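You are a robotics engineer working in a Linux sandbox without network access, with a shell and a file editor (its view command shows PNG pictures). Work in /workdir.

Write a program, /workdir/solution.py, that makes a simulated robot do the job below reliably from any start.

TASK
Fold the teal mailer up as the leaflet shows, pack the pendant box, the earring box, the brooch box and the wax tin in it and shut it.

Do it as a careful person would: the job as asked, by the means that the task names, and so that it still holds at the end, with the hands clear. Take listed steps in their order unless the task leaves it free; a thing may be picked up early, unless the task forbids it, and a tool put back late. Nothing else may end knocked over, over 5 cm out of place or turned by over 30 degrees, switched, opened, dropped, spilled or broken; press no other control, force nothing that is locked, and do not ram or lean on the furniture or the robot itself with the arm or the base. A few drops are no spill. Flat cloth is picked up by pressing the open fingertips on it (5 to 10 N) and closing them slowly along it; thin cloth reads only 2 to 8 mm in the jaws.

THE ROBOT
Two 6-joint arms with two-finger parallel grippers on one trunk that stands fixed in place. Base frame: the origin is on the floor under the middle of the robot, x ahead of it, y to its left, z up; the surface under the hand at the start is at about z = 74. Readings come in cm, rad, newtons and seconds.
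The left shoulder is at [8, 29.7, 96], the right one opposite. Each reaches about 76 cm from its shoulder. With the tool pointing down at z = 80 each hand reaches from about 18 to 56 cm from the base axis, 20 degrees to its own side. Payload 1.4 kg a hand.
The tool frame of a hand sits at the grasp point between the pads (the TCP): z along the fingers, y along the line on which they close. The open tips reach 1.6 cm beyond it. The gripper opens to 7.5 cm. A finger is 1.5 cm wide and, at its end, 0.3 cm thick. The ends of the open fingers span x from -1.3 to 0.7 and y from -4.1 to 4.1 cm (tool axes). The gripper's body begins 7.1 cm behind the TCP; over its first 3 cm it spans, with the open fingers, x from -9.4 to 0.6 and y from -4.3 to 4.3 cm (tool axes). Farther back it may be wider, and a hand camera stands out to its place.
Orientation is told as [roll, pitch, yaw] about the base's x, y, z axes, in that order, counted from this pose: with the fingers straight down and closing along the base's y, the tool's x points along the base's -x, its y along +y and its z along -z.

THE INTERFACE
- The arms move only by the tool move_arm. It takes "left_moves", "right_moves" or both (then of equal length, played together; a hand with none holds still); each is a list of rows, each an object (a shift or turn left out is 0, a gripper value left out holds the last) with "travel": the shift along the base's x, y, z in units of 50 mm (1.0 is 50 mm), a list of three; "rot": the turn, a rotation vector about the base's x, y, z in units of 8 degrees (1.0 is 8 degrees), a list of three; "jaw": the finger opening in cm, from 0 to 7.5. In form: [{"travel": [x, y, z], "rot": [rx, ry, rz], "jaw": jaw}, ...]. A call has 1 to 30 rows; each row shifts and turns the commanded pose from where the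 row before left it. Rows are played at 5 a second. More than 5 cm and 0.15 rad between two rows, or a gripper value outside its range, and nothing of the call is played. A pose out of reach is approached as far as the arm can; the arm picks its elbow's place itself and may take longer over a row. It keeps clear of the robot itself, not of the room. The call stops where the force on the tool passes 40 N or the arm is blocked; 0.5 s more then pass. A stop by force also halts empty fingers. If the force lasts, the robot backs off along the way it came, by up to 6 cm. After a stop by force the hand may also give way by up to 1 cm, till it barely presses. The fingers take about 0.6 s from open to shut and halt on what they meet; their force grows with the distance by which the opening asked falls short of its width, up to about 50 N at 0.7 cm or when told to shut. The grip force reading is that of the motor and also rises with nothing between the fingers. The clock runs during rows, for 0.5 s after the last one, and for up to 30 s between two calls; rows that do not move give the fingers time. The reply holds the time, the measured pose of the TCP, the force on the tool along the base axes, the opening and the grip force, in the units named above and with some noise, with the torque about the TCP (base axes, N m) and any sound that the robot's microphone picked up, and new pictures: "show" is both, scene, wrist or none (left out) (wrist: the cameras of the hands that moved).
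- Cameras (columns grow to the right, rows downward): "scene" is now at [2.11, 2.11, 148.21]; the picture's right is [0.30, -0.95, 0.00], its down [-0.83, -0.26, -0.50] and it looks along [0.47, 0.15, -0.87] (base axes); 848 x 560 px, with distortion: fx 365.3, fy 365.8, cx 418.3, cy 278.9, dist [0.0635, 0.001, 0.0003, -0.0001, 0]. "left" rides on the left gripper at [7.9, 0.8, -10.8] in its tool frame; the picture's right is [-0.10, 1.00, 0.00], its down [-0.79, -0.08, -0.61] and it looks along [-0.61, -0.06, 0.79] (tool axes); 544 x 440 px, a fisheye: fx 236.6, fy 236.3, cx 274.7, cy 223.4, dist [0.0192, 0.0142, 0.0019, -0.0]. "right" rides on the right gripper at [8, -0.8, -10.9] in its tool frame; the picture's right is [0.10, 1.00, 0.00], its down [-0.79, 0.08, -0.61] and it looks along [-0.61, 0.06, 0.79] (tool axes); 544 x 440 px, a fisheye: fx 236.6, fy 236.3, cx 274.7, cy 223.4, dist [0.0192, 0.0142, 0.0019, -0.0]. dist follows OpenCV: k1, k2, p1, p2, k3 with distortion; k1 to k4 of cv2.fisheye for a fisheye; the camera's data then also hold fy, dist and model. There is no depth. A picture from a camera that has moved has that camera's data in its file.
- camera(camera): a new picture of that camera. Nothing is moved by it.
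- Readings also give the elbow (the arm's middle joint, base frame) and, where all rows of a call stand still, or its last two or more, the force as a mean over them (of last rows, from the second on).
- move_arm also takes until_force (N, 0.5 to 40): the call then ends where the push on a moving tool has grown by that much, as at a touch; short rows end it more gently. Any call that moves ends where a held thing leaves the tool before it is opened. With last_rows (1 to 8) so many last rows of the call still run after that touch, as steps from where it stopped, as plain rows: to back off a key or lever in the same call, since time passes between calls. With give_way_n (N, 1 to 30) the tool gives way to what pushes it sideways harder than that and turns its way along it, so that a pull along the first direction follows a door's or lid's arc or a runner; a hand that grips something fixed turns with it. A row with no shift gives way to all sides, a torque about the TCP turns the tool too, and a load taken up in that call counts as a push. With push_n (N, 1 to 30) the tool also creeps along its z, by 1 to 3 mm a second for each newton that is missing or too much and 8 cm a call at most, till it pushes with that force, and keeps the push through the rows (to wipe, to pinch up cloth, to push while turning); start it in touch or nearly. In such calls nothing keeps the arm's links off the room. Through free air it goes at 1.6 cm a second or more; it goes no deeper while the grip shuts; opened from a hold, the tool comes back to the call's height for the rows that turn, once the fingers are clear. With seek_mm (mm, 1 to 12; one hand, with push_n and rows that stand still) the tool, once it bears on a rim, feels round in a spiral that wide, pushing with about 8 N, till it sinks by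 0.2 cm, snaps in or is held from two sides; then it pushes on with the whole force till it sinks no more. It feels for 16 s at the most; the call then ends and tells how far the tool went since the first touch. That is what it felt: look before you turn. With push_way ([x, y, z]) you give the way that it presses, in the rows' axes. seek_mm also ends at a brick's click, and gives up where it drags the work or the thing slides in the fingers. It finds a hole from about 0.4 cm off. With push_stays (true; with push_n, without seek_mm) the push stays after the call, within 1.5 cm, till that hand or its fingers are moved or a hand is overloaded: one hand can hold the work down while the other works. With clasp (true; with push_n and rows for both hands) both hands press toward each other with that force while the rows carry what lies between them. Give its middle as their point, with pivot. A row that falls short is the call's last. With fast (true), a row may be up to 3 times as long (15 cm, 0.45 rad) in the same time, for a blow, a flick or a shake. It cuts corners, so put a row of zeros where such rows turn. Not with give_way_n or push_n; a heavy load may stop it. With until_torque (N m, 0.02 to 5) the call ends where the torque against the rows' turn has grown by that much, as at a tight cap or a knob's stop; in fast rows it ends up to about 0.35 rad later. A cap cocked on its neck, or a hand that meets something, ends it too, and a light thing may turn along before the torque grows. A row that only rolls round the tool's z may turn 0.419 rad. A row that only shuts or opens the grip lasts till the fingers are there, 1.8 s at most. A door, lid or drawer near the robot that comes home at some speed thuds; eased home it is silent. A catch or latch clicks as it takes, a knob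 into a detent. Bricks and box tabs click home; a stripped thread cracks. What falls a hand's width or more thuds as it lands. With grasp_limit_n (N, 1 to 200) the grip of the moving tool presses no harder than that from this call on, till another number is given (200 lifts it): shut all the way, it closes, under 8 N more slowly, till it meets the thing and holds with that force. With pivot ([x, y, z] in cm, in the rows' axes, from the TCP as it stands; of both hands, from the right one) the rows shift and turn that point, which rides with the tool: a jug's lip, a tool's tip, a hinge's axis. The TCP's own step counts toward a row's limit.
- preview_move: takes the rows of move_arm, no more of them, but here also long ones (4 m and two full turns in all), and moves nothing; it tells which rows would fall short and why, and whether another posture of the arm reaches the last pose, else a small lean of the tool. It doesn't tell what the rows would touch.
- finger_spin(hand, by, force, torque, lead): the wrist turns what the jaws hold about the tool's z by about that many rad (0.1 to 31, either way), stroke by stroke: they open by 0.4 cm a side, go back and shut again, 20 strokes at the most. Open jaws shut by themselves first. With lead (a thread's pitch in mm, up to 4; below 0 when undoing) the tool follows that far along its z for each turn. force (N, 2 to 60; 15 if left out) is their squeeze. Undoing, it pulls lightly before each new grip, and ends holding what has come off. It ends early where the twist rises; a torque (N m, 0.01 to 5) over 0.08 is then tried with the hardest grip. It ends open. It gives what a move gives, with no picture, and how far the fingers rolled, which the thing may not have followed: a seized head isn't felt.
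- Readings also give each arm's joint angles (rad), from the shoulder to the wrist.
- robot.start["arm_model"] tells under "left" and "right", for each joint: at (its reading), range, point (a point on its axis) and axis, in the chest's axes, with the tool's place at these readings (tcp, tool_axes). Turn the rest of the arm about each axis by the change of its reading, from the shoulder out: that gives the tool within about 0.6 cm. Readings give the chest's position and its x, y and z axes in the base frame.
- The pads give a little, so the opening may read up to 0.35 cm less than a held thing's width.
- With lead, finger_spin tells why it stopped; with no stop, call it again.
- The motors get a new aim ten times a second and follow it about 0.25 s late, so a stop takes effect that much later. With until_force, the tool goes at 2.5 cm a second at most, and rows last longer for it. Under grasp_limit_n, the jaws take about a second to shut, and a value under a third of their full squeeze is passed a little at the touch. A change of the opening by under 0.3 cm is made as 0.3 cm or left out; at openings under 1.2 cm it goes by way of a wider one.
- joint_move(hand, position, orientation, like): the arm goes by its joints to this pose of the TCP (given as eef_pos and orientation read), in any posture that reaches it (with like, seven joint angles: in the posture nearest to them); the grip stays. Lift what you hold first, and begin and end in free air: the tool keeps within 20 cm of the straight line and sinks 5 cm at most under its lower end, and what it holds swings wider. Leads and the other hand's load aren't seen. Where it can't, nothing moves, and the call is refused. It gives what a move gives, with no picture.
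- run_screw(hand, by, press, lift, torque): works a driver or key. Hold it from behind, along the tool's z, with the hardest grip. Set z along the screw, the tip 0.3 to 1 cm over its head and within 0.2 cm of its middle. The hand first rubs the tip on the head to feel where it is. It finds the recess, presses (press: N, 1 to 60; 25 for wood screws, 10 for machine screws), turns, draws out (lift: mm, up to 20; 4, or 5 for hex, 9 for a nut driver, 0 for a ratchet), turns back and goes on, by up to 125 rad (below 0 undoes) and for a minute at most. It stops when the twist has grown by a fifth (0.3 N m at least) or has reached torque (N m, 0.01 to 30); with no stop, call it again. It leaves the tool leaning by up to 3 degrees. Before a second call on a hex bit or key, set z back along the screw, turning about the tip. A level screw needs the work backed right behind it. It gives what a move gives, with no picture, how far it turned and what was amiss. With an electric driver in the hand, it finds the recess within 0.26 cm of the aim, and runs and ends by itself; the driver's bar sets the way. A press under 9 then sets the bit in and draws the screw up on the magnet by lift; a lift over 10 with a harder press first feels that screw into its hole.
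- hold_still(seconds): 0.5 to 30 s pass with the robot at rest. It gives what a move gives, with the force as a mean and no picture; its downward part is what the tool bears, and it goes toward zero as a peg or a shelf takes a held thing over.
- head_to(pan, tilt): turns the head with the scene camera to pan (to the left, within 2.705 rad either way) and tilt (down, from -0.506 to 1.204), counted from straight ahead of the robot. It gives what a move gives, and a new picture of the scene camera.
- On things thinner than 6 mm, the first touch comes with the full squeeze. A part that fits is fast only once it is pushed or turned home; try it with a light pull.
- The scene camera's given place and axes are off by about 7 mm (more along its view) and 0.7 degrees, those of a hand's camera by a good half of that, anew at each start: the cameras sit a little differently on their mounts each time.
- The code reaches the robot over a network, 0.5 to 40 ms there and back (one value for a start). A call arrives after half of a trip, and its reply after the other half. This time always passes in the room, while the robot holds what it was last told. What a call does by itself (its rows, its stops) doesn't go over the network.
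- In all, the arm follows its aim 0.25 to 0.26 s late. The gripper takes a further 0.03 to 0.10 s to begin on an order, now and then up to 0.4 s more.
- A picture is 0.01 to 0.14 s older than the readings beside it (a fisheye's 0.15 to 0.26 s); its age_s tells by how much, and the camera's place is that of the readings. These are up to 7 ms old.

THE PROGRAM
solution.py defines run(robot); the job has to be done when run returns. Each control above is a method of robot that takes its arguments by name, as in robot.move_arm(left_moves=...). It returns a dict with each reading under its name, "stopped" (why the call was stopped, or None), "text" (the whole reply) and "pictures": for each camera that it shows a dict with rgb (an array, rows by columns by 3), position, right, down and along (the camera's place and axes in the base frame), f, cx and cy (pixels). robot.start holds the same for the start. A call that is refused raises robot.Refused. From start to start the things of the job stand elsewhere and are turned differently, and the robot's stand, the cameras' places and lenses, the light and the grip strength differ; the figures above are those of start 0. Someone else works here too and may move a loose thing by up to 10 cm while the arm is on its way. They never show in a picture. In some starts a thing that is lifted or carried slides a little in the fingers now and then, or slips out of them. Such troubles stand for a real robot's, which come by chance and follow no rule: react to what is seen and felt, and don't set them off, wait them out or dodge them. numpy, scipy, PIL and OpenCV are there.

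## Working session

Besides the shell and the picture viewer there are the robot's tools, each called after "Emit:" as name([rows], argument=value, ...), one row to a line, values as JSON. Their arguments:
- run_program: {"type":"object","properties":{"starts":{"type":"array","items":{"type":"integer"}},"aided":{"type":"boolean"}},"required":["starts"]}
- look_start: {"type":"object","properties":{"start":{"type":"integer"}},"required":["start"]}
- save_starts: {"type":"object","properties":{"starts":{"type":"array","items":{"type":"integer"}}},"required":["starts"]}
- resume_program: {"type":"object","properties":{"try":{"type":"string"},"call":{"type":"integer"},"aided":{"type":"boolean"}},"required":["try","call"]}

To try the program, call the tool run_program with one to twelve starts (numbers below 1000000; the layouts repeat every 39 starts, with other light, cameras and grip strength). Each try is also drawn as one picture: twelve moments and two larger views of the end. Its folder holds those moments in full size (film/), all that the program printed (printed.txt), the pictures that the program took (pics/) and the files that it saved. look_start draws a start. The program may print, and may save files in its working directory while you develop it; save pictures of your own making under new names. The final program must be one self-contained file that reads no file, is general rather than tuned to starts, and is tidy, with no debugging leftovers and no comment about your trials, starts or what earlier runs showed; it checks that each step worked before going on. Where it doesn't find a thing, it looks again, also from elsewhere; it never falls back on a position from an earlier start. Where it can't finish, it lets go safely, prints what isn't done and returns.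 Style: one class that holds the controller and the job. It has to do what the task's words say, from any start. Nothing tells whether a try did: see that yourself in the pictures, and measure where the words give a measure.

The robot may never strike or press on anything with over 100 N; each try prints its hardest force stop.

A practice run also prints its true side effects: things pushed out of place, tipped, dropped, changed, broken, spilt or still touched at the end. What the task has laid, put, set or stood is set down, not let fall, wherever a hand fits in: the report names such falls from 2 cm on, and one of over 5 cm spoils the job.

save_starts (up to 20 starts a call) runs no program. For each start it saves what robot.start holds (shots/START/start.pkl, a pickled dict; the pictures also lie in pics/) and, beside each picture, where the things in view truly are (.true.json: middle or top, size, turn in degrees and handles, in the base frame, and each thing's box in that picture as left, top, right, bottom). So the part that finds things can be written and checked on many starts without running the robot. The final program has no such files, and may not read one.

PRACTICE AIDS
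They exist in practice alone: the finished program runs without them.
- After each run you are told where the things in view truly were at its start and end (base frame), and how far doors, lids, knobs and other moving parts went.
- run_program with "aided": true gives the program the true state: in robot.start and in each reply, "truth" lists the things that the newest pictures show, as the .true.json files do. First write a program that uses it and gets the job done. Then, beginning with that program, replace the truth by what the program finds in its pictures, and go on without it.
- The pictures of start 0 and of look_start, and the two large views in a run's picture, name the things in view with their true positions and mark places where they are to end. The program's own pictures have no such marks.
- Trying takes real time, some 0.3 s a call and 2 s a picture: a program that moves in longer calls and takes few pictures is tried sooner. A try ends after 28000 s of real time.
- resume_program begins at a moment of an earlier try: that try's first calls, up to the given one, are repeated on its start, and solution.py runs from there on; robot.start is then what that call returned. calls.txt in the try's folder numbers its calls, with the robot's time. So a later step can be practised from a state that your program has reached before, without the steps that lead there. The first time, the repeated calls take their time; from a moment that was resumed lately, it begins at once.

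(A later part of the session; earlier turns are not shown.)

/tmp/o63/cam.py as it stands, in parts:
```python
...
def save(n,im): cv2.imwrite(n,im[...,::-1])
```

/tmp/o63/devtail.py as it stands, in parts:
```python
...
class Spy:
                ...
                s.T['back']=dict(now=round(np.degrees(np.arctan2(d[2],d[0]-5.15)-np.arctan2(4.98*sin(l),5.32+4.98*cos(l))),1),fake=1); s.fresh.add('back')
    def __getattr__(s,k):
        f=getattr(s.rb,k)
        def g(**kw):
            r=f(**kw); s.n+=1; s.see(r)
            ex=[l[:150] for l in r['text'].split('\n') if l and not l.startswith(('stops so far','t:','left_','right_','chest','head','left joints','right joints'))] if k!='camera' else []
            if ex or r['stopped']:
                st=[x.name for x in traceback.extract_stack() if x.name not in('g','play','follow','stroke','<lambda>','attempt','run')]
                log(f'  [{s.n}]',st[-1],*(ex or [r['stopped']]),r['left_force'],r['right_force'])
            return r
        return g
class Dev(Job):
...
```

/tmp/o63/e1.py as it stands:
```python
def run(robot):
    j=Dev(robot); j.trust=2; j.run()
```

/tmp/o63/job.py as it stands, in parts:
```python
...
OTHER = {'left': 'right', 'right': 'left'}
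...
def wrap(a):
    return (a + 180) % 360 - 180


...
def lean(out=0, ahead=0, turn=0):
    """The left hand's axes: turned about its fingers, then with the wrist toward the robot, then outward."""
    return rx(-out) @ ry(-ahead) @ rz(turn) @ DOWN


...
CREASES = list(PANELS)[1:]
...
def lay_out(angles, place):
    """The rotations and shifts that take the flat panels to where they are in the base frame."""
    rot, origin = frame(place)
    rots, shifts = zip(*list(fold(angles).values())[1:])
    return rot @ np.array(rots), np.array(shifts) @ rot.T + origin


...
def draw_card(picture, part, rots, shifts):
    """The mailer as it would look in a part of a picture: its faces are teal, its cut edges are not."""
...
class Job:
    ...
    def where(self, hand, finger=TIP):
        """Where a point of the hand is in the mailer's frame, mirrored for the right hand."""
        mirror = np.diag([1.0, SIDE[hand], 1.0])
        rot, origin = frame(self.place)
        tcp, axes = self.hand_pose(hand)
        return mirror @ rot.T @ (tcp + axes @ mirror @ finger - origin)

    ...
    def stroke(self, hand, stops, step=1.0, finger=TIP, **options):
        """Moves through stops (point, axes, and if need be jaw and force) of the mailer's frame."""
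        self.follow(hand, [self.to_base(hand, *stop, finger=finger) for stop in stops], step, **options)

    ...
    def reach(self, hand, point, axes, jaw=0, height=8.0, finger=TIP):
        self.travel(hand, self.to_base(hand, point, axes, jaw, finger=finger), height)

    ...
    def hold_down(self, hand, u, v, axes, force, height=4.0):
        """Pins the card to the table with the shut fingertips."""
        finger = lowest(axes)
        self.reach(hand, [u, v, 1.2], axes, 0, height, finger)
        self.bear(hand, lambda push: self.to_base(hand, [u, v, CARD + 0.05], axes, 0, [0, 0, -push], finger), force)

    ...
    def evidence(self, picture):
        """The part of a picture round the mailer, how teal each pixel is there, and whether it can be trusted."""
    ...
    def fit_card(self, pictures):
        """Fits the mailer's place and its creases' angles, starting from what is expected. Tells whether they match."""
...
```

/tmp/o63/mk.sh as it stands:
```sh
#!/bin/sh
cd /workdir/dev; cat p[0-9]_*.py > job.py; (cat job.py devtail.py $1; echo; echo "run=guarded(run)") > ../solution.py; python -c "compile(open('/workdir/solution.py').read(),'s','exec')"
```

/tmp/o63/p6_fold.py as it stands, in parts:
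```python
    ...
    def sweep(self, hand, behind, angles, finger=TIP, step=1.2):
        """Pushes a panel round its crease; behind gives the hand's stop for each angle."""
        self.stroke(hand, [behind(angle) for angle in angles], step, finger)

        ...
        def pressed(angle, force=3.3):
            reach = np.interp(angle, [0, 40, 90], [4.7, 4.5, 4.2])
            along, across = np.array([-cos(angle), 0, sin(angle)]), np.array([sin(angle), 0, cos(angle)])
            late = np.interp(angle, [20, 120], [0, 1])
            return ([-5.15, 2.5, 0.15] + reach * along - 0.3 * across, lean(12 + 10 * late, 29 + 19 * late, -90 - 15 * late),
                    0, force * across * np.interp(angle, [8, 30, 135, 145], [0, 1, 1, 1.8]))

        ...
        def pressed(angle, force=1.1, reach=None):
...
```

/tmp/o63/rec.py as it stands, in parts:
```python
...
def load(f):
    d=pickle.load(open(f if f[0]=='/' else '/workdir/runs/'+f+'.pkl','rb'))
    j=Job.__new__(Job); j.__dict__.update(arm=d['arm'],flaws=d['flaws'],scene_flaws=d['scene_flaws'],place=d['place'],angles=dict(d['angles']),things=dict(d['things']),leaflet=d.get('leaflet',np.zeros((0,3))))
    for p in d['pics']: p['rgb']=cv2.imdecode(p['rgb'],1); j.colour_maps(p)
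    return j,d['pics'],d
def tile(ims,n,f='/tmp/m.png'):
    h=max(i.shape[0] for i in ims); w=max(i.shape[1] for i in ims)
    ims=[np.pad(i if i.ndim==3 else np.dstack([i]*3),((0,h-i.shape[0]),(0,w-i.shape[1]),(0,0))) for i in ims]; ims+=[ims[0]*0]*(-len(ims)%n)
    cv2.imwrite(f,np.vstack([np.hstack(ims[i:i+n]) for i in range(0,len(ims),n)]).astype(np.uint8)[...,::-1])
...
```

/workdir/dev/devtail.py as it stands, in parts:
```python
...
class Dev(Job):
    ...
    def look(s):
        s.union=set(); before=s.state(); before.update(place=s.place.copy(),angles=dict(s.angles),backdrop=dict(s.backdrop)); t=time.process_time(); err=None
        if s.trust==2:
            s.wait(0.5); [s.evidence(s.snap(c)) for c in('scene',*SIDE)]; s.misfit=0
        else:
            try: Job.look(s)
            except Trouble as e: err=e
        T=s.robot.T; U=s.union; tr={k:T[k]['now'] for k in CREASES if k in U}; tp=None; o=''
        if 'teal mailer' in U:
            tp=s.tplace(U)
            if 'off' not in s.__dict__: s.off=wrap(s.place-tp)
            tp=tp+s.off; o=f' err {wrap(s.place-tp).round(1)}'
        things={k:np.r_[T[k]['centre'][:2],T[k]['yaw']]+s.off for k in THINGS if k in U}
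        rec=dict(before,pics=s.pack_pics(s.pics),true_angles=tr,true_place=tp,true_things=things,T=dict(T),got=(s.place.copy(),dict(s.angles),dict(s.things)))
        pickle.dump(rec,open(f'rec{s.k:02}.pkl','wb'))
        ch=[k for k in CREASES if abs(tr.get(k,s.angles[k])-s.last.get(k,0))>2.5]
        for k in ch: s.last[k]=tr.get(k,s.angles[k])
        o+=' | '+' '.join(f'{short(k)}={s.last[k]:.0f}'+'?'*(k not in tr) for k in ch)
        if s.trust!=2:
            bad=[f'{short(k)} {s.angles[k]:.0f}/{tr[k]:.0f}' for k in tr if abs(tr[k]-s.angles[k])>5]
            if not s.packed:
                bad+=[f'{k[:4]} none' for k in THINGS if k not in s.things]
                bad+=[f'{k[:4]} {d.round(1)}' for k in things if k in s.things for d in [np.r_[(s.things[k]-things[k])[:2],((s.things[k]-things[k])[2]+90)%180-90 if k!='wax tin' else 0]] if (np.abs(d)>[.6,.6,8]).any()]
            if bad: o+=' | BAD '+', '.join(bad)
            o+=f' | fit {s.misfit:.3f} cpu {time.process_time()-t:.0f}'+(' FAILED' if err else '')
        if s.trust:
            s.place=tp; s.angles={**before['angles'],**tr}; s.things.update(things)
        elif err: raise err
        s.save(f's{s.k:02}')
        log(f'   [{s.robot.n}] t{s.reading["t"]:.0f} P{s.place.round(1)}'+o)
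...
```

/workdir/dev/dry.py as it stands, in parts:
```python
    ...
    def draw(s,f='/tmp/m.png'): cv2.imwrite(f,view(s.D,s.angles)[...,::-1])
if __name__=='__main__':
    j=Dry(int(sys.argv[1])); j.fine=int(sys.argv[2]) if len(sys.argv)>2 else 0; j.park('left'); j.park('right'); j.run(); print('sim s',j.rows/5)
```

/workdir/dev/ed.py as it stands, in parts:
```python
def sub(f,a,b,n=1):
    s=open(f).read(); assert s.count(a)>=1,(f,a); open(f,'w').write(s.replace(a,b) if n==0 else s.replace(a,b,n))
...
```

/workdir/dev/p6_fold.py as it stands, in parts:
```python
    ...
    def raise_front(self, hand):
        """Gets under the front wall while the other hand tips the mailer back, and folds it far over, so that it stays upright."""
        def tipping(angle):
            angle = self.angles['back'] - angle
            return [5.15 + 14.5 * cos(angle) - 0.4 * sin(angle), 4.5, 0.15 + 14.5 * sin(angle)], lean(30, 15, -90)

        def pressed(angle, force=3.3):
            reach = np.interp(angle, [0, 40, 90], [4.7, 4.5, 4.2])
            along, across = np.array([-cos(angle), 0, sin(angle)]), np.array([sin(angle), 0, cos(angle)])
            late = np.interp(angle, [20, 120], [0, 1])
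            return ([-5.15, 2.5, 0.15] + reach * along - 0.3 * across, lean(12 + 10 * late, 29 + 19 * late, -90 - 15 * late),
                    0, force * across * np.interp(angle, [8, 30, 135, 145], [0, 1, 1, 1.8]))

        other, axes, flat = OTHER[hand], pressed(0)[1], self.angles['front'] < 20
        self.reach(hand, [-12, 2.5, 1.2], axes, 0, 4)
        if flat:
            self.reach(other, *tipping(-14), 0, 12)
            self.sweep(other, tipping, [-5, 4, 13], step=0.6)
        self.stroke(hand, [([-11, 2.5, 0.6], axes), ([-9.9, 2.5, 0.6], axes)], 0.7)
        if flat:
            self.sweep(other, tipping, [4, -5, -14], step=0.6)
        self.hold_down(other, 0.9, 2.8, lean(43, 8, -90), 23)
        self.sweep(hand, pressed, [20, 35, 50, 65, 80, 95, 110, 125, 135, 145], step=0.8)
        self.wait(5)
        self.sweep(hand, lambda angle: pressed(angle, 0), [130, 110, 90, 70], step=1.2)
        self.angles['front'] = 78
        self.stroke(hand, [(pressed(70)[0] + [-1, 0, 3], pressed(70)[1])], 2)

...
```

```bash
cd /workdir; sed -n 1,110p /tmp/o63/p6_fold.py | cut -c1-200; grep -n "yield" /tmp/o63/p9_main.py | cut -c1-200
python - <<'E'
from PIL import Image
ims=[Image.open(f'/workdir/runs/065_start1/pics/{n}_scene.png').crop((270,150,570,400)).resize((600,500),Image.LANCZOS) for n in (193,195,197,199,203,207)]
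m=Image.new('RGB',(1800,1000))
for i,im in enumerate(ims): m.paste(im,((i%3)*600,(i//3)*500))
m.save('/tmp/m.png')
E
```

```text
    # ---- folding ----

    def prise(self, hand, panel):
        """Bends a flat panel up at its edge, so that a finger fits under it.

        One fingertip stands behind the crease and the other on the table beyond the edge. The jaws
        nip the edge and go on closing, while the hand rocks over the standing finger.
        """
        edge, out, length, posture, tilt = EDGES[panel.split()[-1]]
        out, axes = np.array([*out, 0.0]), lean(*posture)
        wide, gap, start = min(7.5, length + 2.3), length + 0.8, (-3.5, 0, -2.5)[self.round % 3]

        def rock(angle, gap, reach, jaw, height=CARD - 0.05, force=(0, 0, 0)):
            finger = [0.2 - 0.5 * np.clip(10 * axes[2, 0], -1, 1), -np.sign(axes[:, 1] @ out) * gap / 2, 1.6]
            tilted = spin(np.cross(out, [0, 0, 1]) * np.radians(angle)) @ axes
            return self.to_base(hand, [*edge, height] - reach * out, tilted, jaw, force, finger)

        self.travel(hand, rock(start, wide, wide - 0.5, wide, 1.3), 4)
        push = self.bear(hand, lambda push: rock(start, wide, wide - 0.5, wide, force=[0, 0, -push]), 23)
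        force = [0, 0, -push - 1] - 4 * out
        self.follow(hand, [rock(start, wide - 0.7, wide - 0.6, length - 0.3, force=force)], 0.5, grasp_limit_n=7.5)
        poses = []
        for angle in np.linspace(max(0, start), tilt, 4):
            reach = length + gap * cos(angle) - np.sqrt(length**2 - (gap * sin(angle))**2)
            poses.append(rock(angle, gap, reach, None, force=force))
        self.follow(hand, poses, 0.45)
        self.wait(0.5)
        self.angles[panel] = 12 if self.reading[f'{hand}_finger_gap'] > length else 5
        self.follow(hand, [rock(tilt, gap, reach, gap + 1.2, 0.6), rock(tilt / 2, gap, reach, gap + 1.2, 2.5)], 1)

    def sweep(self, hand, behind, angles, finger=TIP, step=1.2):
        """Pushes a panel round its crease; behind gives the hand's stop for each angle."""
        self.stroke(hand, [behind(angle) for angle in angles], step, finger)

    def raise_back(self, hand):
        """Lifts the lid by its wing and folds the back wall far over, so that it stays upright."""
        def behind(angle, v=None):
            v = v or np.interp(angle, [0, 10, 25], [8.7, 8.4, 6.5])
            flat = lean(np.interp(angle, [0, 15, 60, 120, 160], [65, 78, 78, 68, 55]), np.interp(angle, [0, 60, 140], [22, 16, 5]))
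            axes = flat @ rz(np.interp(angle, [0, 20, 140], [0, 12, 100]))
            return [5.15 + 11.5 * cos(angle) + 0.15 * sin(angle), v, 0.25 + 11.5 * sin(angle)], axes

        other, finger = OTHER[hand], np.array([0.6, 3.75, 1.6])
        self.hold_down(other, 0, 6, lean(35, 0, -90), 20)
        start = max(0, self.angles['back'] - 12)
        self.reach(hand, *behind(start, 13.2), 7.5, 4, finger)
        self.sweep(hand, behind, [start] + [angle for angle in (5, 10, 17, 25, 40, 55, 70, 80) if angle > start], finger)
        self.sweep(hand, behind, [65, 50, 38], finger, 2)
        self.hold_down(other, -2, 11, lean(40, 10), 21, 3)
        self.sweep(hand, behind, [50, 65, 80, 95, 110, 125, 140, 148, 154], finger)
        self.wait(5)
        self.sweep(hand, behind, [140, 125, 110, 95, 76], finger, 1.5)
        self.angles['back'] = 78
        self.stroke(hand, [behind(76, 15)], 2, finger)

    def raise_front(self, hand):
        """Gets under the front wall's edge and folds the wall far over, so that it stays upright."""
        def pressed(angle, force=3.3):
            reach = np.interp(angle, [0, 40, 90], [4.7, 4.5, 4.2])
            along, across = np.array([-cos(angle), 0, sin(angle)]), np.array([sin(angle), 0, cos(angle)])
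            late = np.interp(angle, [20, 120], [0, 1])
            return ([-5.15, 2.5, 0.15] + reach * along - 0.3 * across, lean(12 + 10 * late, 29 + 19 * late, -90 - 15 * late),
                    0, force * across * np.interp(angle, [8, 30, 135, 145], [0, 1, 1, 1.8]))

        axes = pressed(0)[1]
        self.hold_down(OTHER[hand], 0.9, 2.8, lean(43, 8, -90), 23)
        self.reach(hand, [-11.5, 2.5, 1.2], axes, 0, 4)
        self.stroke(hand, [([-11, 2.5, 0.5], axes), ([-10.2, 2.5, 0.5], axes)], 0.7)
        self.sweep(hand, pressed, [8, 20, 35, 50, 65, 80, 95, 110, 125, 135, 145], step=0.8)
        self.wait(5)
        self.sweep(hand, lambda angle: pressed(angle, 0), [130, 110, 90, 70], step=1.2)
        self.angles['front'] = 78
        self.stroke(hand, [(pressed(70)[0] + [-1, 0, 3], pressed(70)[1])], 2)

    def fold_ear(self, hand, wall):
        """Folds an ear far in, so that it stays inside the side wall. A low push spares the wall's own crease."""
        ear, sign = f'{hand} {wall} ear', 1 if wall == 'back' else -1
        rot, shift = fold(self.angles)[wall]

        def pressed(angle, force=1.1, reach=None):
            reach = reach or np.interp(angle, [0, 60], [4.0, 3.7])
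            along, across = np.array([0, cos(angle), sin(angle)]), np.array([0, -sin(angle), cos(angle)])
            late = np.interp(angle, [30, 120], [0, 1])
            axes = lean(45, 27 - 10 * late, -108 - 12 * late) if wall == 'back' else lean(42, 0, -90 + 20 * late)
            low = np.interp(angle, [60, 135], [1.6, 1.0])
            return (rot @ ([sign * (5.15 + low), 8.5, 0.15] + reach * along - 0.3 * across) + shift, axes,
                    0, force * rot @ across * np.interp(angle, [0, 20], [0, 1]))

        self.hold_down(OTHER[hand], -0.3, 3, lean(42, 4, -90), 20, 9)
        self.reach(hand, *pressed(-15, 0, 7.5)[:3], 7)
        self.sweep(hand, pressed, [-25, 0, 20, 40, 60, 80, 100, 120, 134], step=0.8)
        self.wait(5)
        self.sweep(hand, lambda angle: pressed(angle, 0), [120, 100, 65])
        self.angles[ear] = 80
        self.stroke(hand, [(pressed(65)[0] + [0, 4, 2], pressed(65)[1])], 2)

    def hold_ears(self, hand):
        """Pins the mailer by the two ears of one side. Gives the poses that draw them together, which stands their walls up."""
        def pressing(push, gap=5.0):
            return self.to_base(hand, [0, 9.2, 3.7 + 0.3 * gap], lean(45, 0, 90), gap, [0, 0, -push], [-1.3, 0, 0.5])

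        tcp, *rest = pressing(0)
        self.travel(hand, (tcp + [0, 0, 1.2], *rest), 8)
        push = self.bear(hand, pressing, 18)
        return [pressing(push, gap) for gap in np.repeat([4.4, 3.8, 3.2, 2.7, 2.2], 2)]

    def stands(self, hand):
        """Whether a side wall stands, with its inner wall rolled in."""
        outer, top, inner = (self.angles[f'{hand} {name}'] for name in ('outer', 'top', 'inner'))
8:            yield 'find the things', len(self.things) == len(THINGS), 6, self.search
11:            yield 'lay the things ready', not astray, 16, lambda: self.set_aside(astray)
13:            yield 'bring the mailer within reach', self.lies_at(self.flat), 40, lambda: self.shove(self.flat)
14:            yield 'prise up the front wall', angles['front'] > 8, 5, lambda: self.prise('right', 'front')
15:            yield 'prise up the lid', angles['left wing'] > 9, 5, lambda: self.prise('left', 'left wing')
16:        yield 'raise the back wall', angles['back'] > 68, 4, lambda: self.raise_back('left')
18:            yield 'push the mailer into place', self.lies_at(BENCH), 20, lambda: self.shove(BENCH)
19:        yield 'raise the front wall', angles['front'] > 68, 4, lambda: self.raise_front('left')
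21:            yield 'draw the mailer into place', self.lies_at(BENCH), 25, lambda: self.drag(BENCH)
24:            yield f'fold the {ear} in', self.stands(hand) or angles[ear] > 70, 4, lambda: self.fold_ear(hand, wall)
27:            yield f'prise up the {hand} wall', 2 * outer + top + inner > 5.5, 5, lambda: self.prise(hand, f'{hand} inner')
28:            yield f'lift the {hand} wall', outer > 27, 4, lambda: self.lift_side(hand)
29:            yield f'crease the {hand} wall', top > 30, 4, lambda: self.crease_side(hand)
30:            yield f'roll the {hand} wall in', self.stands(hand), 4, lambda: self.roll_side(hand)
31:            yield f'press the {hand} tab home', hand in self.pressed, 4, lambda: self.press_ridge(hand)
34:                yield f'pack the {name}', self.inside(self.things[name]), 5, lambda: self.pack(name)
38:                yield f'fold the {hand} wing in', angles[f'{hand} wing'] > 75, 4, lambda: self.fold_wing(hand)
39:            yield 'bend the tuck flap', angles['tuck'] > 35, 4, lambda: self.bend_tuck('left')
40:        yield 'shut the lid', angles['lid'] > 86, 4, lambda: self.close_lid('left')
```

View /tmp/m.png

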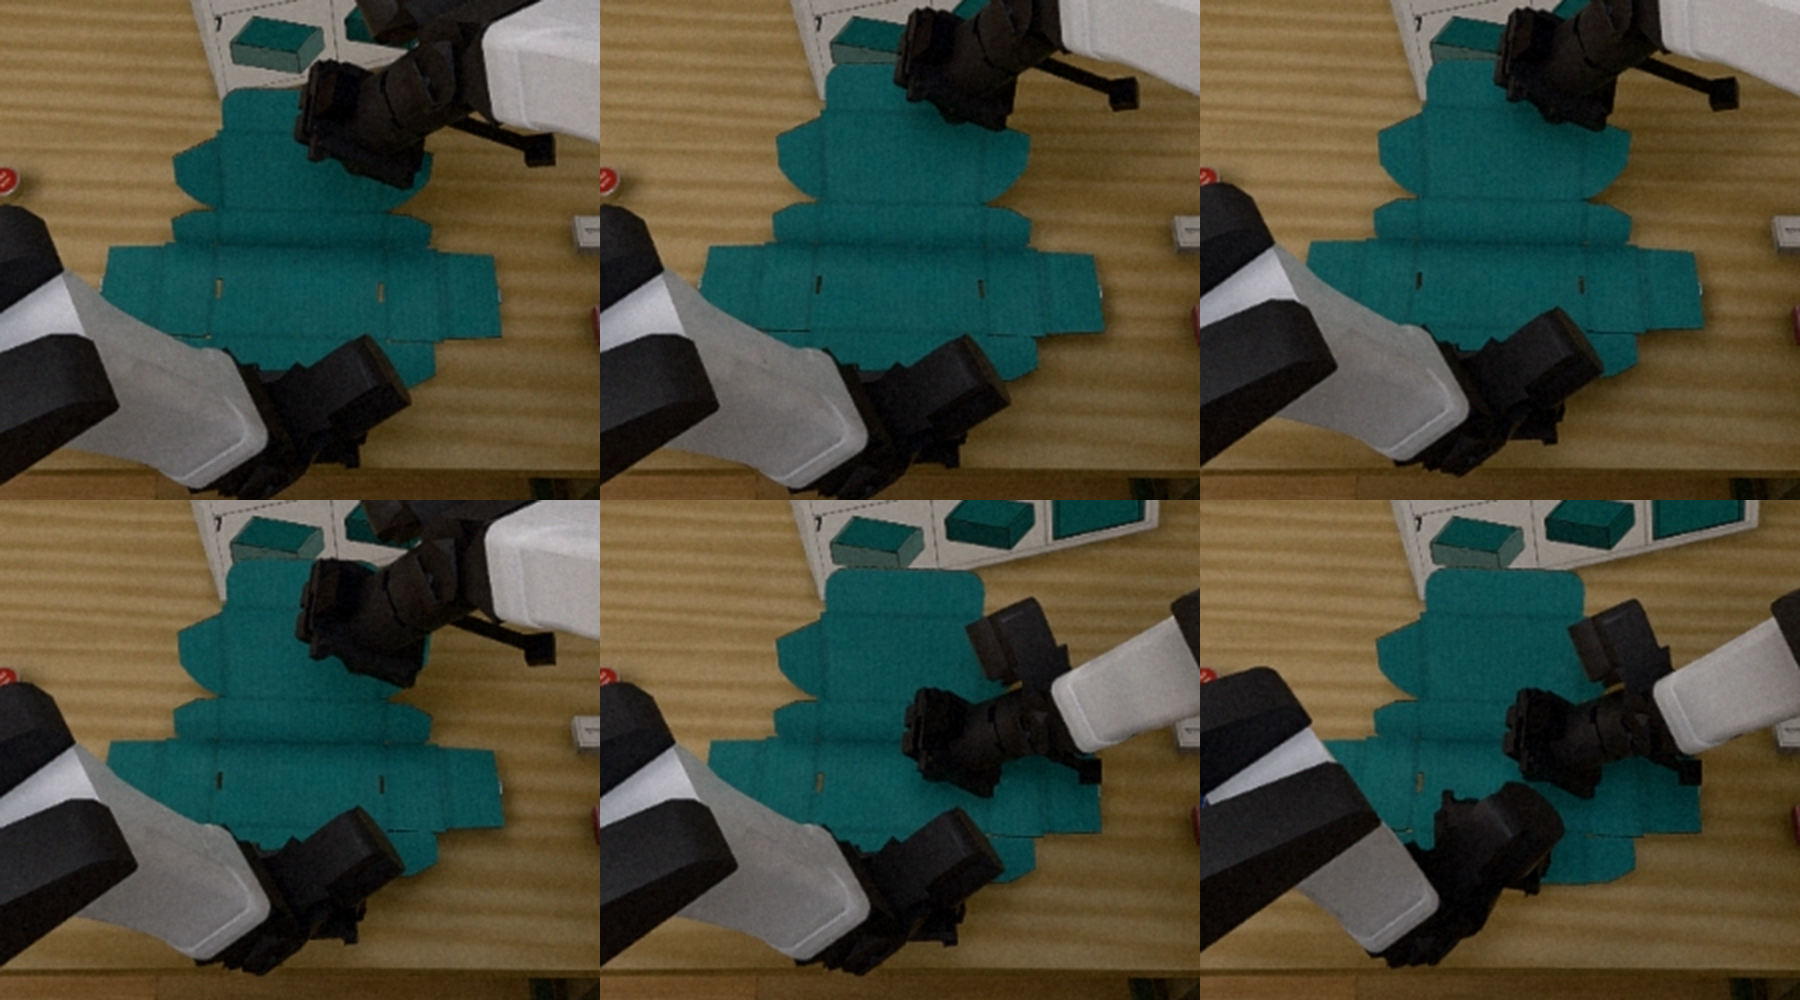

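```bash
cd /workdir/dev; cat ed.py mk.sh e1.py rec.py; python - <<'E'
from ed import *
sub('p6_fold.py','''        other, axes, flat = OTHER[hand], pressed(0)[1], self.angles['front'] < 20
        self.reach(hand, [-12, 2.5, 1.2], axes, 0, 4)
        if flat:
            self.reach(other, *tipping(-14), 0, 12)
            self.sweep(other, tipping, [-5, 4, 13], step=0.6)
        self.stroke(hand, [([-11, 2.5, 0.6], axes), ([-9.9, 2.5, 0.6], axes)], 0.7)
        if flat:
            self.sweep(other, tipping, [4, -5, -14], step=0.6)
        self.hold_down(other, 0.9, 2.8, lean(43, 8, -90), 23)
        self.sweep(hand, pressed, [20, 35, 50, 65, 80, 95, 110, 125, 135, 145], step=0.8)
''','''        other, axes = OTHER[hand], pressed(0)[1]
        self.reach(hand, [-12, 2.5, 1.2], axes, 0, 4)
        if self.angles['front'] < 25:
            self.reach(other, *tipping(-14), 0, 12)
            self.sweep(other, tipping, [-5, 4, 13, 22], step=0.6)
            self.stroke(hand, [([-11, 2.5, 0.7], axes), ([-8.5, 2.5, 0.7], axes)], 0.7)
        self.hold_down(other, 0.9, 2.8, lean(43, 8, -90), 23)
        self.stroke(hand, [([-8.5, 2.5, 0.7], axes)], 0.7)
        self.sweep(hand, pressed, [40, 50, 65, 80, 95, 110, 125, 135, 145], step=0.8)
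''')
sub('devtail.py','''    def __getattr__(s,k):''','''            ears=[s.T[k]['centre'][2]-74.15 for k in('left front ear','right front ear') if k in s.fresh]
            if 'front' not in s.fresh and ears and max(ears)<2.3:
                s.T['front']=dict(now=round(np.degrees(np.arcsin(max(ears)/2.75)),1),fake=1); s.fresh.add('front')
    def __getattr__(s,k):''')
E
cat > e2.py <<'E'
def run(robot):
    j=Dev(robot,'065_start1/s08'); j.trust=2; j.traced=('raise the front','lift'); j.stop_at='crease'; j.run()
E
./mk.sh e2.py
```

```text
def sub(f,a,b,n=1):
    s=open(f).read(); assert s.count(a)>=1,(f,a); open(f,'w').write(s.replace(a,b) if n==0 else s.replace(a,b,n))
def redef(f,name,new):
    "replace a method (or module function) by new text"
    import re
    s=open(f).read(); m=re.search(r'^( *)(@staticmethod\n *)?def '+name+r'\(',s,re.M); ind=m.group(1)
    e=re.search(r'^'+ind+r'(def |@|# ----)|^(def|class) |^[A-Z_]+(, [A-Z_]+)* = ',s[m.end():],re.M); end=m.end()+e.start() if e else len(s)
    tail=s[m.start():end]; gap=tail[len(tail.rstrip('\n')):]
    open(f,'w').write(s[:m.start()]+(new.strip('\n')+gap if new else '')+s[end:])
#!/bin/sh
cd /workdir/dev; cat p[0-9]_*.py > job.py; (cat job.py devtail.py $1; echo; echo "run=guarded(run)") > ../solution.py; python -c "compile(open('/workdir/solution.py').read(),'s','exec')"
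def run(robot):
    j=Dev(robot); j.trust=2; j.traced=('prise','raise the front','lift the left','lift the right'); j.run()
import pickle,glob,cv2,numpy as np
from job import *
np.set_printoptions(precision=2,suppress=True,linewidth=200)
def load(f,cls=Job):
    d=pickle.load(open(f if f[0]=='/' else '/workdir/runs/'+f+'.pkl','rb'))
    j=cls.__new__(cls); j.__dict__.update(leaflet=np.zeros((0,3)),backdrop={}); j.__dict__.update(d); j.angles=dict(j.angles); j.things=dict(j.things)
    for p in d['pics']: p['rgb']=cv2.imdecode(p['rgb'],1); j.colour_maps(p)
    return j,d['pics'],d
def tile(ims,n,f='/tmp/m.png'):
    h=max(i.shape[0] for i in ims); w=max(i.shape[1] for i in ims)
    ims=[np.pad(i if i.ndim==3 else np.dstack([i]*3),((0,h-i.shape[0]),(0,w-i.shape[1]),(0,0))) for i in ims]; ims+=[ims[0]*0]*(-len(ims)%n)
    cv2.imwrite(f,np.clip(np.vstack([np.hstack(ims[i:i+n]) for i in range(0,len(ims),n)]),0,255).astype(np.uint8)[...,::-1])
def plan(p,sc=4,z=74,x=(95,10),y=(55,-60),key='rgb'):
    X,Y=np.meshgrid(np.arange(x[0],x[1],-1/sc),np.arange(y[0],y[1],-1/sc),indexing='ij'); return sample(p[key],project(p,np.stack([X,Y,X*0+z],-1))).copy()
```

Emit:
resume_program(try="065_start1", call=163, aided=true)

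```text
start 1: the program ran to its end; ended at 483 s after 123 calls; force stops 0; side effects: none; picture: runs/066_start1/film.png
truly, at the start (base frame, cm): teal mailer middle [37.6, 3.3, 74.1], turned -102.0 degrees; pendant box middle [67.6, 23.7, 74.9], turned -159.0 degrees; teal mailer inside top [38.0, 3.2, 74.3], turned -102.0 degrees; earring box middle [47.9, -14.1, 74.9], turned -72.0 degrees; brooch box middle [60.6, -19.2, 74.9], turned 78.0 degrees; wax tin middle [53.5, 31.0, 74.8], turned -30.0 degrees; teal mailer right wall top middle [34.6, -10.9, 74.1], turned to -0.0 degrees (shut 90.0, open 0.0); teal mailer right inner wall middle [34.0, -13.7, 74.1], turned to -0.0 degrees (shut 90.0, open 0.0); teal mailer right outer wall middle [35.2, -8.0, 74.1], turned to -0.0 degrees (shut 90.0, open 0.0); teal mailer right front ear middle [27.9, -5.6, 74.1], turned to -0.0 degrees (shut 90.0, open 0.0); teal mailer right back ear middle [42.9, -8.8, 74.1], turned to 0.0 degrees (shut 90.0, open 0.0); teal mailer front wall middle [30.0, 4.9, 74.1], turned to 0.0 degrees (shut 90.0, open 0.0); teal mailer back wall middle [45.3, 1.6, 74.1], turned to -0.0 degrees (shut 90.0, open 0.0); teal mailer right lid wing middle [50.8, -9.4, 74.1], turned to 0.0 degrees (shut 90.0, open 0.0); teal mailer lid middle [52.7, 0.0, 74.1], turned to -0.0 degrees (shut 90.0, open 0.0); teal mailer left front ear middle [32.4, 15.4, 74.1], turned to -0.0 degrees (shut 90.0, open 0.0)
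truly, at the end (base frame, cm): teal mailer middle [42.5, -0.8, 74.1], turned -92.0 degrees; pendant box middle [38.3, 30.7, 74.9], turned 88.0 degrees; teal mailer inside top [42.9, -0.8, 74.3], turned -92.0 degrees; earring box middle [37.0, -31.3, 74.9], turned -91.0 degrees; brooch box middle [47.2, -31.5, 74.9], turned 89.0 degrees; wax tin middle [53.5, 31.0, 74.8], turned -30.0 degrees; teal mailer left inner wall middle [42.9, 13.6, 80.6], turned to 1.4 degrees (shut 90.0, open 0.0); teal mailer right inner wall middle [42.0, -18.2, 74.3], turned to 0.4 degrees (shut 90.0, open 0.0); teal mailer left wall top middle [42.9, 11.7, 78.4], turned to 1.4 degrees (shut 90.0, open 0.0); teal mailer right wall top middle [42.1, -15.3, 74.2], turned to 0.6 degrees (shut 90.0, open 0.0); teal mailer right front ear middle [38.5, -9.8, 77.1], turned to 75.5 degrees (shut 90.0, open 0.0); teal mailer left front ear middle [39.1, 8.2, 77.1], turned to 77.6 degrees (shut 90.0, open 0.0); teal mailer left outer wall middle [42.8, 9.8, 76.1], turned to 48.3 degrees (shut 90.0, open 0.0); teal mailer right outer wall middle [42.1, -12.3, 74.2], turned to 1.0 degrees (shut 90.0, open 0.0); teal mailer right lid wing middle [50.5, -10.7, 84.0], turned to 0.0 degrees (shut 90.0, open 0.0); teal mailer left lid wing middle [50.5, 8.5, 84.2], turned to 16.3 degrees (shut 90.0, open 0.0)
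truly, parts that move: teal mailer right wall top turns from 90 (shut) to 0 (open) degrees: -0 at the start, -0 to 0.6 on the way, 0.6 at the end; teal mailer right inner wall turns from 90 (shut) to 0 (open) degrees: -0 at the start, -0 to 0.4 on the way, 0.4 at the end; teal mailer right outer wall turns from 90 (shut) to 0 (open) degrees: -0 at the start, -0 to 3.1 on the way, 1 at the end; teal mailer right front ear turns from 90 (shut) to 0 (open) degrees: -0 at the start, -0 to 130.6 on the way, 75.5 at the end; teal mailer right back ear turns from 90 (shut) to 0 (open) degrees: 0 at the start, -7.5 to 134.9 on the way, 78.1 at the end; teal mailer front wall turns from 90 (shut) to 0 (open) degrees: 0 at the start, -0.1 to 130.2 on the way, 75.5 at the end; teal mailer back wall turns from 90 (shut) to 0 (open) degrees: -0 at the start, -0.1 to 80.2 on the way, 72.5 at the end; teal mailer right lid wing turns from 90 (shut) to 0 (open) degrees: 0 at the start, 0 to 0.1 on the way, 0 at the end
Not done: crease the left wall, and all that follows it (stop here).
```

```bash
cd /workdir; cut -c1-200 runs/066_start1/log.txt
```

```text
9 raise the front wall
    [165] travel l [-12.    2.3   1.1] g0.0/44 F[-1.  0.  2.] back=77.3 41.1 -0.6 -2.0
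    [167] travel r [ 4.3  4.7 14.6] g0.0/41 F[-2. -1.  0.] Lwing=16.6
    [169] raise_fro r [13.   4.6 12.2] g0.0/41 F[-2. -1. -1.] back=70.8
    [171] raise_fro l [-8.5  2.4  0.7] g0.0/44 F[-1.  1.  1.]  42.1 -0.7 -2.0
    [173] travel r [1.3 2.7 1.7] g0.0/41 F[-1. -0.  2.] 
    [175] bear r [1.8 2.5 0.8] g0.0/40 F[ 2. -1.  9.] front=7.8 Router=1.6
    [177] bear r [ 1.2  3.1 -0. ] g0.0/41 F[ 2.  2. 16.] front=16.2
    [179] raise_fro l [-9.1  2.5  0.2] g0.0/44 F[-1. -1. -1.] 
    [181] raise_fro l [-2.2  2.8  2.3] g0.0/44 F[-9.  2.  7.] front=130.0 42.4 -0.9 -5.0
    [184] raise_fro l [-6.8  2.5  4.1] g0.0/44 F[ 0.  0. -1.] front=75.3
    [186] raise_fro l [-7.8  2.4  7. ] g0.0/44 F[ 1.  0. -2.] 
    [188] travel l [-14.2  33.9  19.4] g0.0/44 F[3. 0. 0.] 
    [190] travel r [-13.6  34.   19.5] g0.0/41 F[ 1. -1. -1.] 
   [194] t293 P[43.  -0.5 -4. ] err [-1.1  0.3  3.4] | front=78?
10 draw the mailer into place
   [203] t308 P[42.8 -0.2 -0.6] err [-0.8  0.2  0.6] | 
11 fold the left back ear in
   [217] t343 P[42.9 -0.2 -1.2] err [-0.1  0.   0.6] | LbackE=80?
12 fold the left front ear in
   [231] t378 P[42.9 -0.2 -1. ] err [ 0.   0.  -0.2] | LfrontE=78
13 fold the right back ear in
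   [245] t413 P[42.9 -0.2 -1. ] err [0. 0. 0.] | RbackE=80?
14 fold the right front ear in
   [259] t448 P[42.9 -0.2 -1. ] err [0. 0. 0.] | RfrontE=76
15 lift the left wall
    [261] travel r [-5.6  3.1  3.7] g3.0/0 F[-1. -1.  1.] front=72.2 back=73.4 LfrontE=77.5 RfrontE=75.6 RbackE=78.1 42.1 -0.6 -2.0
    [263] hold_fron r [-5.6  3.   3.6] g0.3/30 F[1. 1. 1.] front=77.8 LbackE=80.3 42.5 -0.7 -2.0
    [265] travel l [-0.6 21.9  0.7] g0.0/44 F[-0.  1.  1.] 
    [267] lift_side r [-5.7  3.6  4.9] g0.3/30 F[ 2.  1. -1.] front=74.2
    [269] lift_side l [-0.7 19.   0.5] g0.0/44 F[ 1.  1. -1.] 
    [271] lift_side r [-5.8  3.3  3.5] g0.3/30 F[-0. -0. 12.] front=77.2 Louter=7.1 Ltop=3.6 Linner=3.1
    [273] lift_side l [-0.5  8.   9.6] g0.0/44 F[-1.  2.  1.] LfrontE=89.6 LbackE=89.6 Louter=90.1 Ltop=7.2 Linner=6.3
    [276] lift_side l [-0.6 17.9  9.2] g0.0/43 F[-0.  0. -1.] LfrontE=77.6 Louter=48.4 Ltop=1.4 Linner=1.4
    [278] travel l [-15.5  33.7  19.2] g0.0/44 F[-1.  1. -1.] 
    [280] let_go r [-5.7  3.1  3.5] g3.0/0 F[ 0.  0. -1.] front=75.5
    [282] travel r [-14.2  34.2  19.5] g0.0/44 F[0. 1. 1.] 
   [286] t482 P[43.3 -0.4 -0.7] err [-0.4  0.2 -0.3] | Louter=48
```

```bash
cd /workdir/dev; python - <<'E'
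from ed import *
sub('p6_fold.py','''        other, axes = OTHER[hand], pressed(0)[1]
        self.reach(hand, [-12, 2.5, 1.2], axes, 0, 4)
''','''        other, under = OTHER[hand], ([-8.7, 2.5, 0.7], pressed(55)[1])
        self.reach(hand, [-12, 2.5, 1], pressed(0)[1], 0, 4)
''')
sub('p6_fold.py','''self.stroke(hand, [([-11, 2.5, 0.7], axes), ([-8.5, 2.5, 0.7], axes)], 0.7)''','self.stroke(hand, [under], 0.7)')
sub('p6_fold.py','''        self.stroke(hand, [([-8.5, 2.5, 0.7], axes)], 0.7)
        self.sweep(hand, pressed, [40, 50, 65,''','''        self.stroke(hand, [under], 0.7)
        self.sweep(hand, pressed, [45, 65,''')
E
./mk.sh e2.py; cat p3_cal.py; ls ../runs/06[3-6]*/rec* | sed 's/.*runs.//' | awk -F/ '{c[$1]++} END{for(k in c)print k,c[k]}'
```

```text
    # ---- the cameras ----

    def eye(self, picture, flaws):
        """Where a picture was truly taken from, given the flaws of its camera and arm."""
        place, axes = picture['told']
        if picture['camera'] == 'scene':
            return place + axes @ flaws[:3], axes @ spin(np.radians(flaws[3:]))
        told_tcp, told_rot = picture['tool']
        tcp, rot = self.true_pose(picture['camera'], picture['joints'], flaws)
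        return (tcp + rot @ (told_rot.T @ (place - told_tcp) + flaws[9:12]),
                rot @ spin(np.radians(flaws[12:])) @ told_rot.T @ axes)

    def snap(self, camera='scene'):
        """A new picture, with its viewpoint and with maps of how much each pixel looks like card and like wood."""
        picture = dict(self.robot.camera(camera=camera)['pictures'][camera], camera=camera)
        picture['told'] = (np.array(picture['position']),
                           upright(np.stack([picture['right'], picture['down'], picture['along']], 1)))
        if camera != 'scene':
            picture['joints'] = self.read_joints(camera)
            picture['tool'] = self.forward(camera, picture['joints'])[:2]
        picture['eye'] = self.eye(picture, self.scene_flaws if camera == 'scene' else self.flaws[camera])
        return self.colour_maps(picture)

    @staticmethod
    def colour_maps(picture):
        sharp = picture['rgb'].astype(np.float32)
        r, g, b = cv2.split(cv2.GaussianBlur(sharp, (0, 0), 0.8))
        total = r + g + b + 25
        picture['teal'], picture['wood'] = ((g + b) / 2 - r) / total, (r - b) / total
        wood = picture['wood'] > 0.1
        ratio = np.median((g + b)[wood] / (r[wood] + 0.1)) if wood.any() else 1.3
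        picture['card'] = sharp[..., 1] + sharp[..., 2] - ratio * sharp[..., 0]
        pixels = project(picture, grid(np.arange(36, 58, 0.5), np.arange(-38, 38, 0.5)))
        wood = np.vstack([sample(sharp, pixels)[sample(picture['wood'], pixels) > 0.08], [WOOD]])
        picture['balanced'] = sharp * (WOOD / np.median(wood, 0)).astype(np.float32)
        return picture

    @staticmethod
    def find_edges(picture, points, outward, reach, eye=None):
        """Looks for the step from card to table near each point. Gives its pixel, its normal and whether it is there."""
        pixels = project(picture, points, eye)
        normals = project(picture, points + 0.05 * outward, eye) - pixels
        along = project(picture, points + 0.05 * np.cross([0, 0, 1], outward), eye) - pixels
        across = np.stack([along[:, 1], -along[:, 0]], 1) / np.linalg.norm(along, axis=1)[:, None]
        normals = across * np.sign((across * normals).sum(1))[:, None]
        offsets = np.arange(-reach - 4, reach + 4.01, 0.5)
        ray = pixels[:, None] + normals[:, None] * offsets[None, :, None]
        card, teal, wood = (sample(picture[key], ray) for key in ('card', 'teal', 'wood'))
        k = np.arange(8, len(offsets) - 8)
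        level = (card[:, k - 5] + card[:, k - 6] + card[:, k - 7]) / 6
        step = ((teal[:, k - 5] > 0.13) & (teal[:, k - 8] > 0.13) & (teal[:, k + 5] < 0.1) & (wood[:, k + 8] > 0.06)
                & (card[:, k] >= level) & (card[:, k + 1] < level))
        found = np.where(step, offsets[k] + 0.5 * (card[:, k] - level) / np.maximum(card[:, k] - card[:, k + 1], 1e-6), 1e3)
        found = found[np.arange(len(points)), np.abs(found).argmin(1)]
        return pixels + normals * found[:, None], normals, found < 1e2

    def fit_flat(self, picture, place, free_eye=False, reaches=(12, 6, 3, 2)):
        """Fits the flat mailer's outline, by its place or by the viewpoint. Gives the place and the edges seen."""
        flat, outward = EDGE_POINT[EDGE_CUT] + [0, 0, CARD], EDGE_NORMAL[EDGE_CUT]

        def pose(x):
            eye = (picture['eye'][0] + x[:3], spin(x[3:] / 20) @ picture['eye'][1]) if free_eye else picture['eye']
            return frame(place if free_eye else place + x * [1, 1, 3]), eye

        def misfit(x):
            (rot, origin), eye = pose(x)
            miss = ((project(picture, flat[seen] @ rot.T + origin, eye) - pixels[seen]) * normals[seen]).sum(1)
            return np.r_[miss, (x - guess) * 0.05 * reach]

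        guess = np.zeros(6 if free_eye else 3)
        for reach in reaches:
            (rot, origin), eye = pose(guess)
            pixels, normals, seen = self.find_edges(picture, flat @ rot.T + origin, outward @ rot.T, reach, eye)
            fit = least_squares(misfit, guess, loss='cauchy', f_scale=max(0.4, reach / 4), max_nfev=15)
            guess = fit.x
        seen[seen] = np.abs(fit.fun[:-len(guess)]) < 1.2
        return place if free_eye else place + guess * [1, 1, 3], (flat[seen], pixels[seen], normals[seen])

    def find_flat(self, picture):
        """The flat mailer's place, wherever it lies, or None."""
        grid = np.stack(np.meshgrid(np.arange(-15, 110, 0.5), np.arange(-70, 70, 0.5), [TABLE]), -1)[:, :, 0]
        pixels = project(picture, grid)
        view = (sample(picture['teal'], pixels) > 0.13) * 1.0 - (sample(picture['wood'], pixels) > 0.08)
        matches = []
        for turn in range(-180, 180, 5):
            shape = np.zeros((113, 113), np.uint8)
            for _, _, _, outline in PANELS.values():
                cv2.fillPoly(shape, [np.round(outline @ rz(turn)[:2, :2].T * 2 + 56).astype(np.int32)], 1)
            pattern = 2.0 * shape - cv2.dilate(shape, np.ones((7, 7), np.uint8))
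            score = cv2.matchTemplate(view.astype(np.float32), pattern.astype(np.float32), cv2.TM_CCORR)
            _, best, _, (i, j) = cv2.minMaxLoc(score)
            matches.append((best / np.abs(pattern).sum(), *grid[j + 56, i + 56, :2], turn))
        score, *place = max(matches)
        place, edges = self.fit_flat(picture, np.array(place))
        return place if score > 0.5 and len(edges[0]) > 60 else None

    @staticmethod
    def find_fingertips(pictures):
        """The pixel where the shut fingers end: they are the one thing that is dark in every picture."""
        light = cv2.GaussianBlur(np.max([p['rgb'].max(2) for p in pictures], 0).astype(np.float32), (0, 0), 0.6)
        tcp, rot = pictures[0]['tool']
        column, row = project(pictures[0], tcp + rot @ [0.7, 0, 1.6], pictures[0]['told']).astype(int)
        patch = cv2.resize(light[row - 30:row + 40, column - 30:column + 30], None, fx=4, fy=4)
        rows, columns = np.nonzero(patch < (np.percentile(patch, 3) + np.percentile(patch, 30)) / 2)
        end = rows < rows.min() + 12
        return np.array([column - 30 + (columns[end].mean() + 0.5) / 4 - 0.5, row - 30 + rows.min() / 4 - 0.5])

    def viewpoints(self, hand):
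        """Poses in which the hand's camera has the mailer before it, with the hand turned in different ways."""
        rot, origin = frame(self.place)
        middle = origin + rot @ [4, 0, 0]
        poses = []
        for out, ahead, turn, height in ((0, 0, 20, 12), (0, 35, 0, 7), (45, 20, 0, 7), (35, 0, -40, 12),
                                         (40, 0, -90, 8), (10, 30, -80, 8), (-10, 10, -40, 7)):
            options = []
            for x in range(31, 50, 3):
                for y in range(-12, 28, 3):
                    tcp, axes = self.to_base(hand, [x, y, height], lean(out, ahead, turn), place=(0, 0, 0))[:2]
                    camera, along = tcp + axes @ [8, 0, -11], axes @ [-0.45, 0, 0.89]
                    seen = camera + along * (camera[2] - TABLE) / max(-along[2], 0.4)
                    options.append((np.linalg.norm(seen - middle), tcp, axes))
            for _, tcp, axes in sorted(options, key=lambda option: option[0]):
                if self.inverse(hand, tcp, axes)[1] > 0.12:
                    poses.append((tcp, axes, 0, FREE))
                    break
        return poses

    def calibrate(self):
        """Finds the mailer, and from its outline in all cameras the flaws of the arms and cameras."""
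        scene = self.snap()
        self.place = self.find_flat(scene)
        if self.place is None:
            return False
        views, tips = [], {}
        for hand in SIDE:
            pictures = []
            for pose in self.viewpoints(hand):
                self.travel(hand, pose, 7)
                self.wait(0.5)
                pictures.append(self.snap(hand))
            self.park(hand)
            tips[hand] = pictures[0], self.find_fingertips(pictures)
            views += [(p, self.fit_flat(p, self.place, True, (30, 20, 10, 5, 3, 2))[1]) for p in pictures]
        again = self.find_flat(self.snap())
        views = [(p, edges) for p, edges in views if len(edges[0]) > 90]
        if again is None or np.abs(again - self.place).max() > 0.4 or any(
                sum(p['camera'] == hand for p, _ in views) < 4 for hand in SIDE):
            return False
        views.append((scene, self.fit_flat(scene, self.place, True)[1]))
        self.adjust(views, tips)
        return True

    def adjust(self, views, tips):
        arm_spread = [1.5, 1.5, 1.5, 2, 2, 4, 0.25, 0.25, 0.2, 0.5, 0.4, 0.6, 0.4, 0.4, 0.4]
        spread = np.r_[5, 5, 5, 0.7, 0.7, 1.2, 0.7, 0.7, 0.7, arm_spread, arm_spread]

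        def split(x):
            x = x * spread
            return self.place + x[:3], {'scene': x[3:9], 'left': x[9:24], 'right': x[24:]}

        def misfit(x):
            place, flaws = split(x)
            rot, origin = frame(place)
            misses = [x]
            for picture, (points, pixels, normals) in views:
                eye = self.eye(picture, flaws[picture['camera']])
                weight = 2.0 if picture['camera'] == 'scene' else 0.25
                misses.append(weight * ((project(picture, points @ rot.T + origin, eye) - pixels) * normals).sum(1))
            for hand, (picture, pixel) in tips.items():
                tcp, axes = self.true_pose(hand, picture['joints'], flaws[hand])
                misses.append(project(picture, tcp + axes @ [0.6, 0, 1.5], self.eye(picture, flaws[hand])) - pixel)
            return np.concatenate(misses)

        fit = least_squares(misfit, np.zeros(len(spread)), loss='soft_l1', f_scale=2, max_nfev=25)
        self.place, self.flaws = split(fit.x)
        self.scene_flaws = self.flaws.pop('scene')
        self.fit = fit

063_start1 17
065_start34 35
063_start12 29
063_start33 39
065_start10 49
066_start1 7
065_start1 15
```

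```bash
cd /workdir/dev; cat > vf.py <<'E'
import sys,time
from rec import *
import job
short=lambda k:k.replace('left ','L').replace('right ','R').replace(' ear','E')
def overlay(j,pics,sc=2):
    out=[]
    for p in pics:
        part,teal,tr=j.evidence(p)
        d=draw_card(p,part,*lay_out(j.angles,j.place))
        im=np.clip(p['balanced'][part]*1.2,0,255).copy()
        e=(d-teal)*tr
        df=np.dstack([128+127*np.clip(e,0,1)-128*np.clip(-e,0,1),128-128*np.abs(e),128+127*np.clip(-e,0,1)-128*np.clip(e,0,1)])*np.where(tr,1,.5)[...,None]
        out+=[cv2.resize(x.astype(np.float32),None,fx=sc,fy=sc,interpolation=cv2.INTER_LINEAR) for x in(im,df)]
    return out
def test(f,show=False,perturb=None):
    j,pics,d=load(f)
    if perturb: perturb(j)
    t=time.process_time(); ok=j.fit_card(pics); t=time.process_time()-t
    tr=d['true_angles']; tp=d['true_place']
    bad=[f'{short(k)} {j.angles[k]:.0f}/{tr[k]:.0f}' for k in tr if abs(tr[k]-j.angles[k])>4]
    oth=[f'{short(k)} {j.angles[k]:.0f}?{d["angles"][k]:.0f}' for k in CREASES if k not in tr and abs(d['angles'][k]-j.angles[k])>4]
    print(f[:3],f[-8:],'ok' if ok else 'FAIL',f'{j.misfit:.3f} {t:.0f}s',wrap(j.place-tp).round(1) if tp is not None else '',', '.join(bad),'|',', '.join(oth),flush=True)
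    if show: return overlay(j,pics)
if __name__=='__main__':
    ims=[]
    for f in sys.argv[1:]: ims+=test(f,True)
    tile(ims[0::2]+ims[1::2],3)
E
python vf.py 063_start33/rec30
```

```text
063 33/rec30 ok 0.024 4s [-0.1  0.  -0.5] Louter 94/90, Ltop 100/92 | LfrontE 95?89, LbackE 77?90
```

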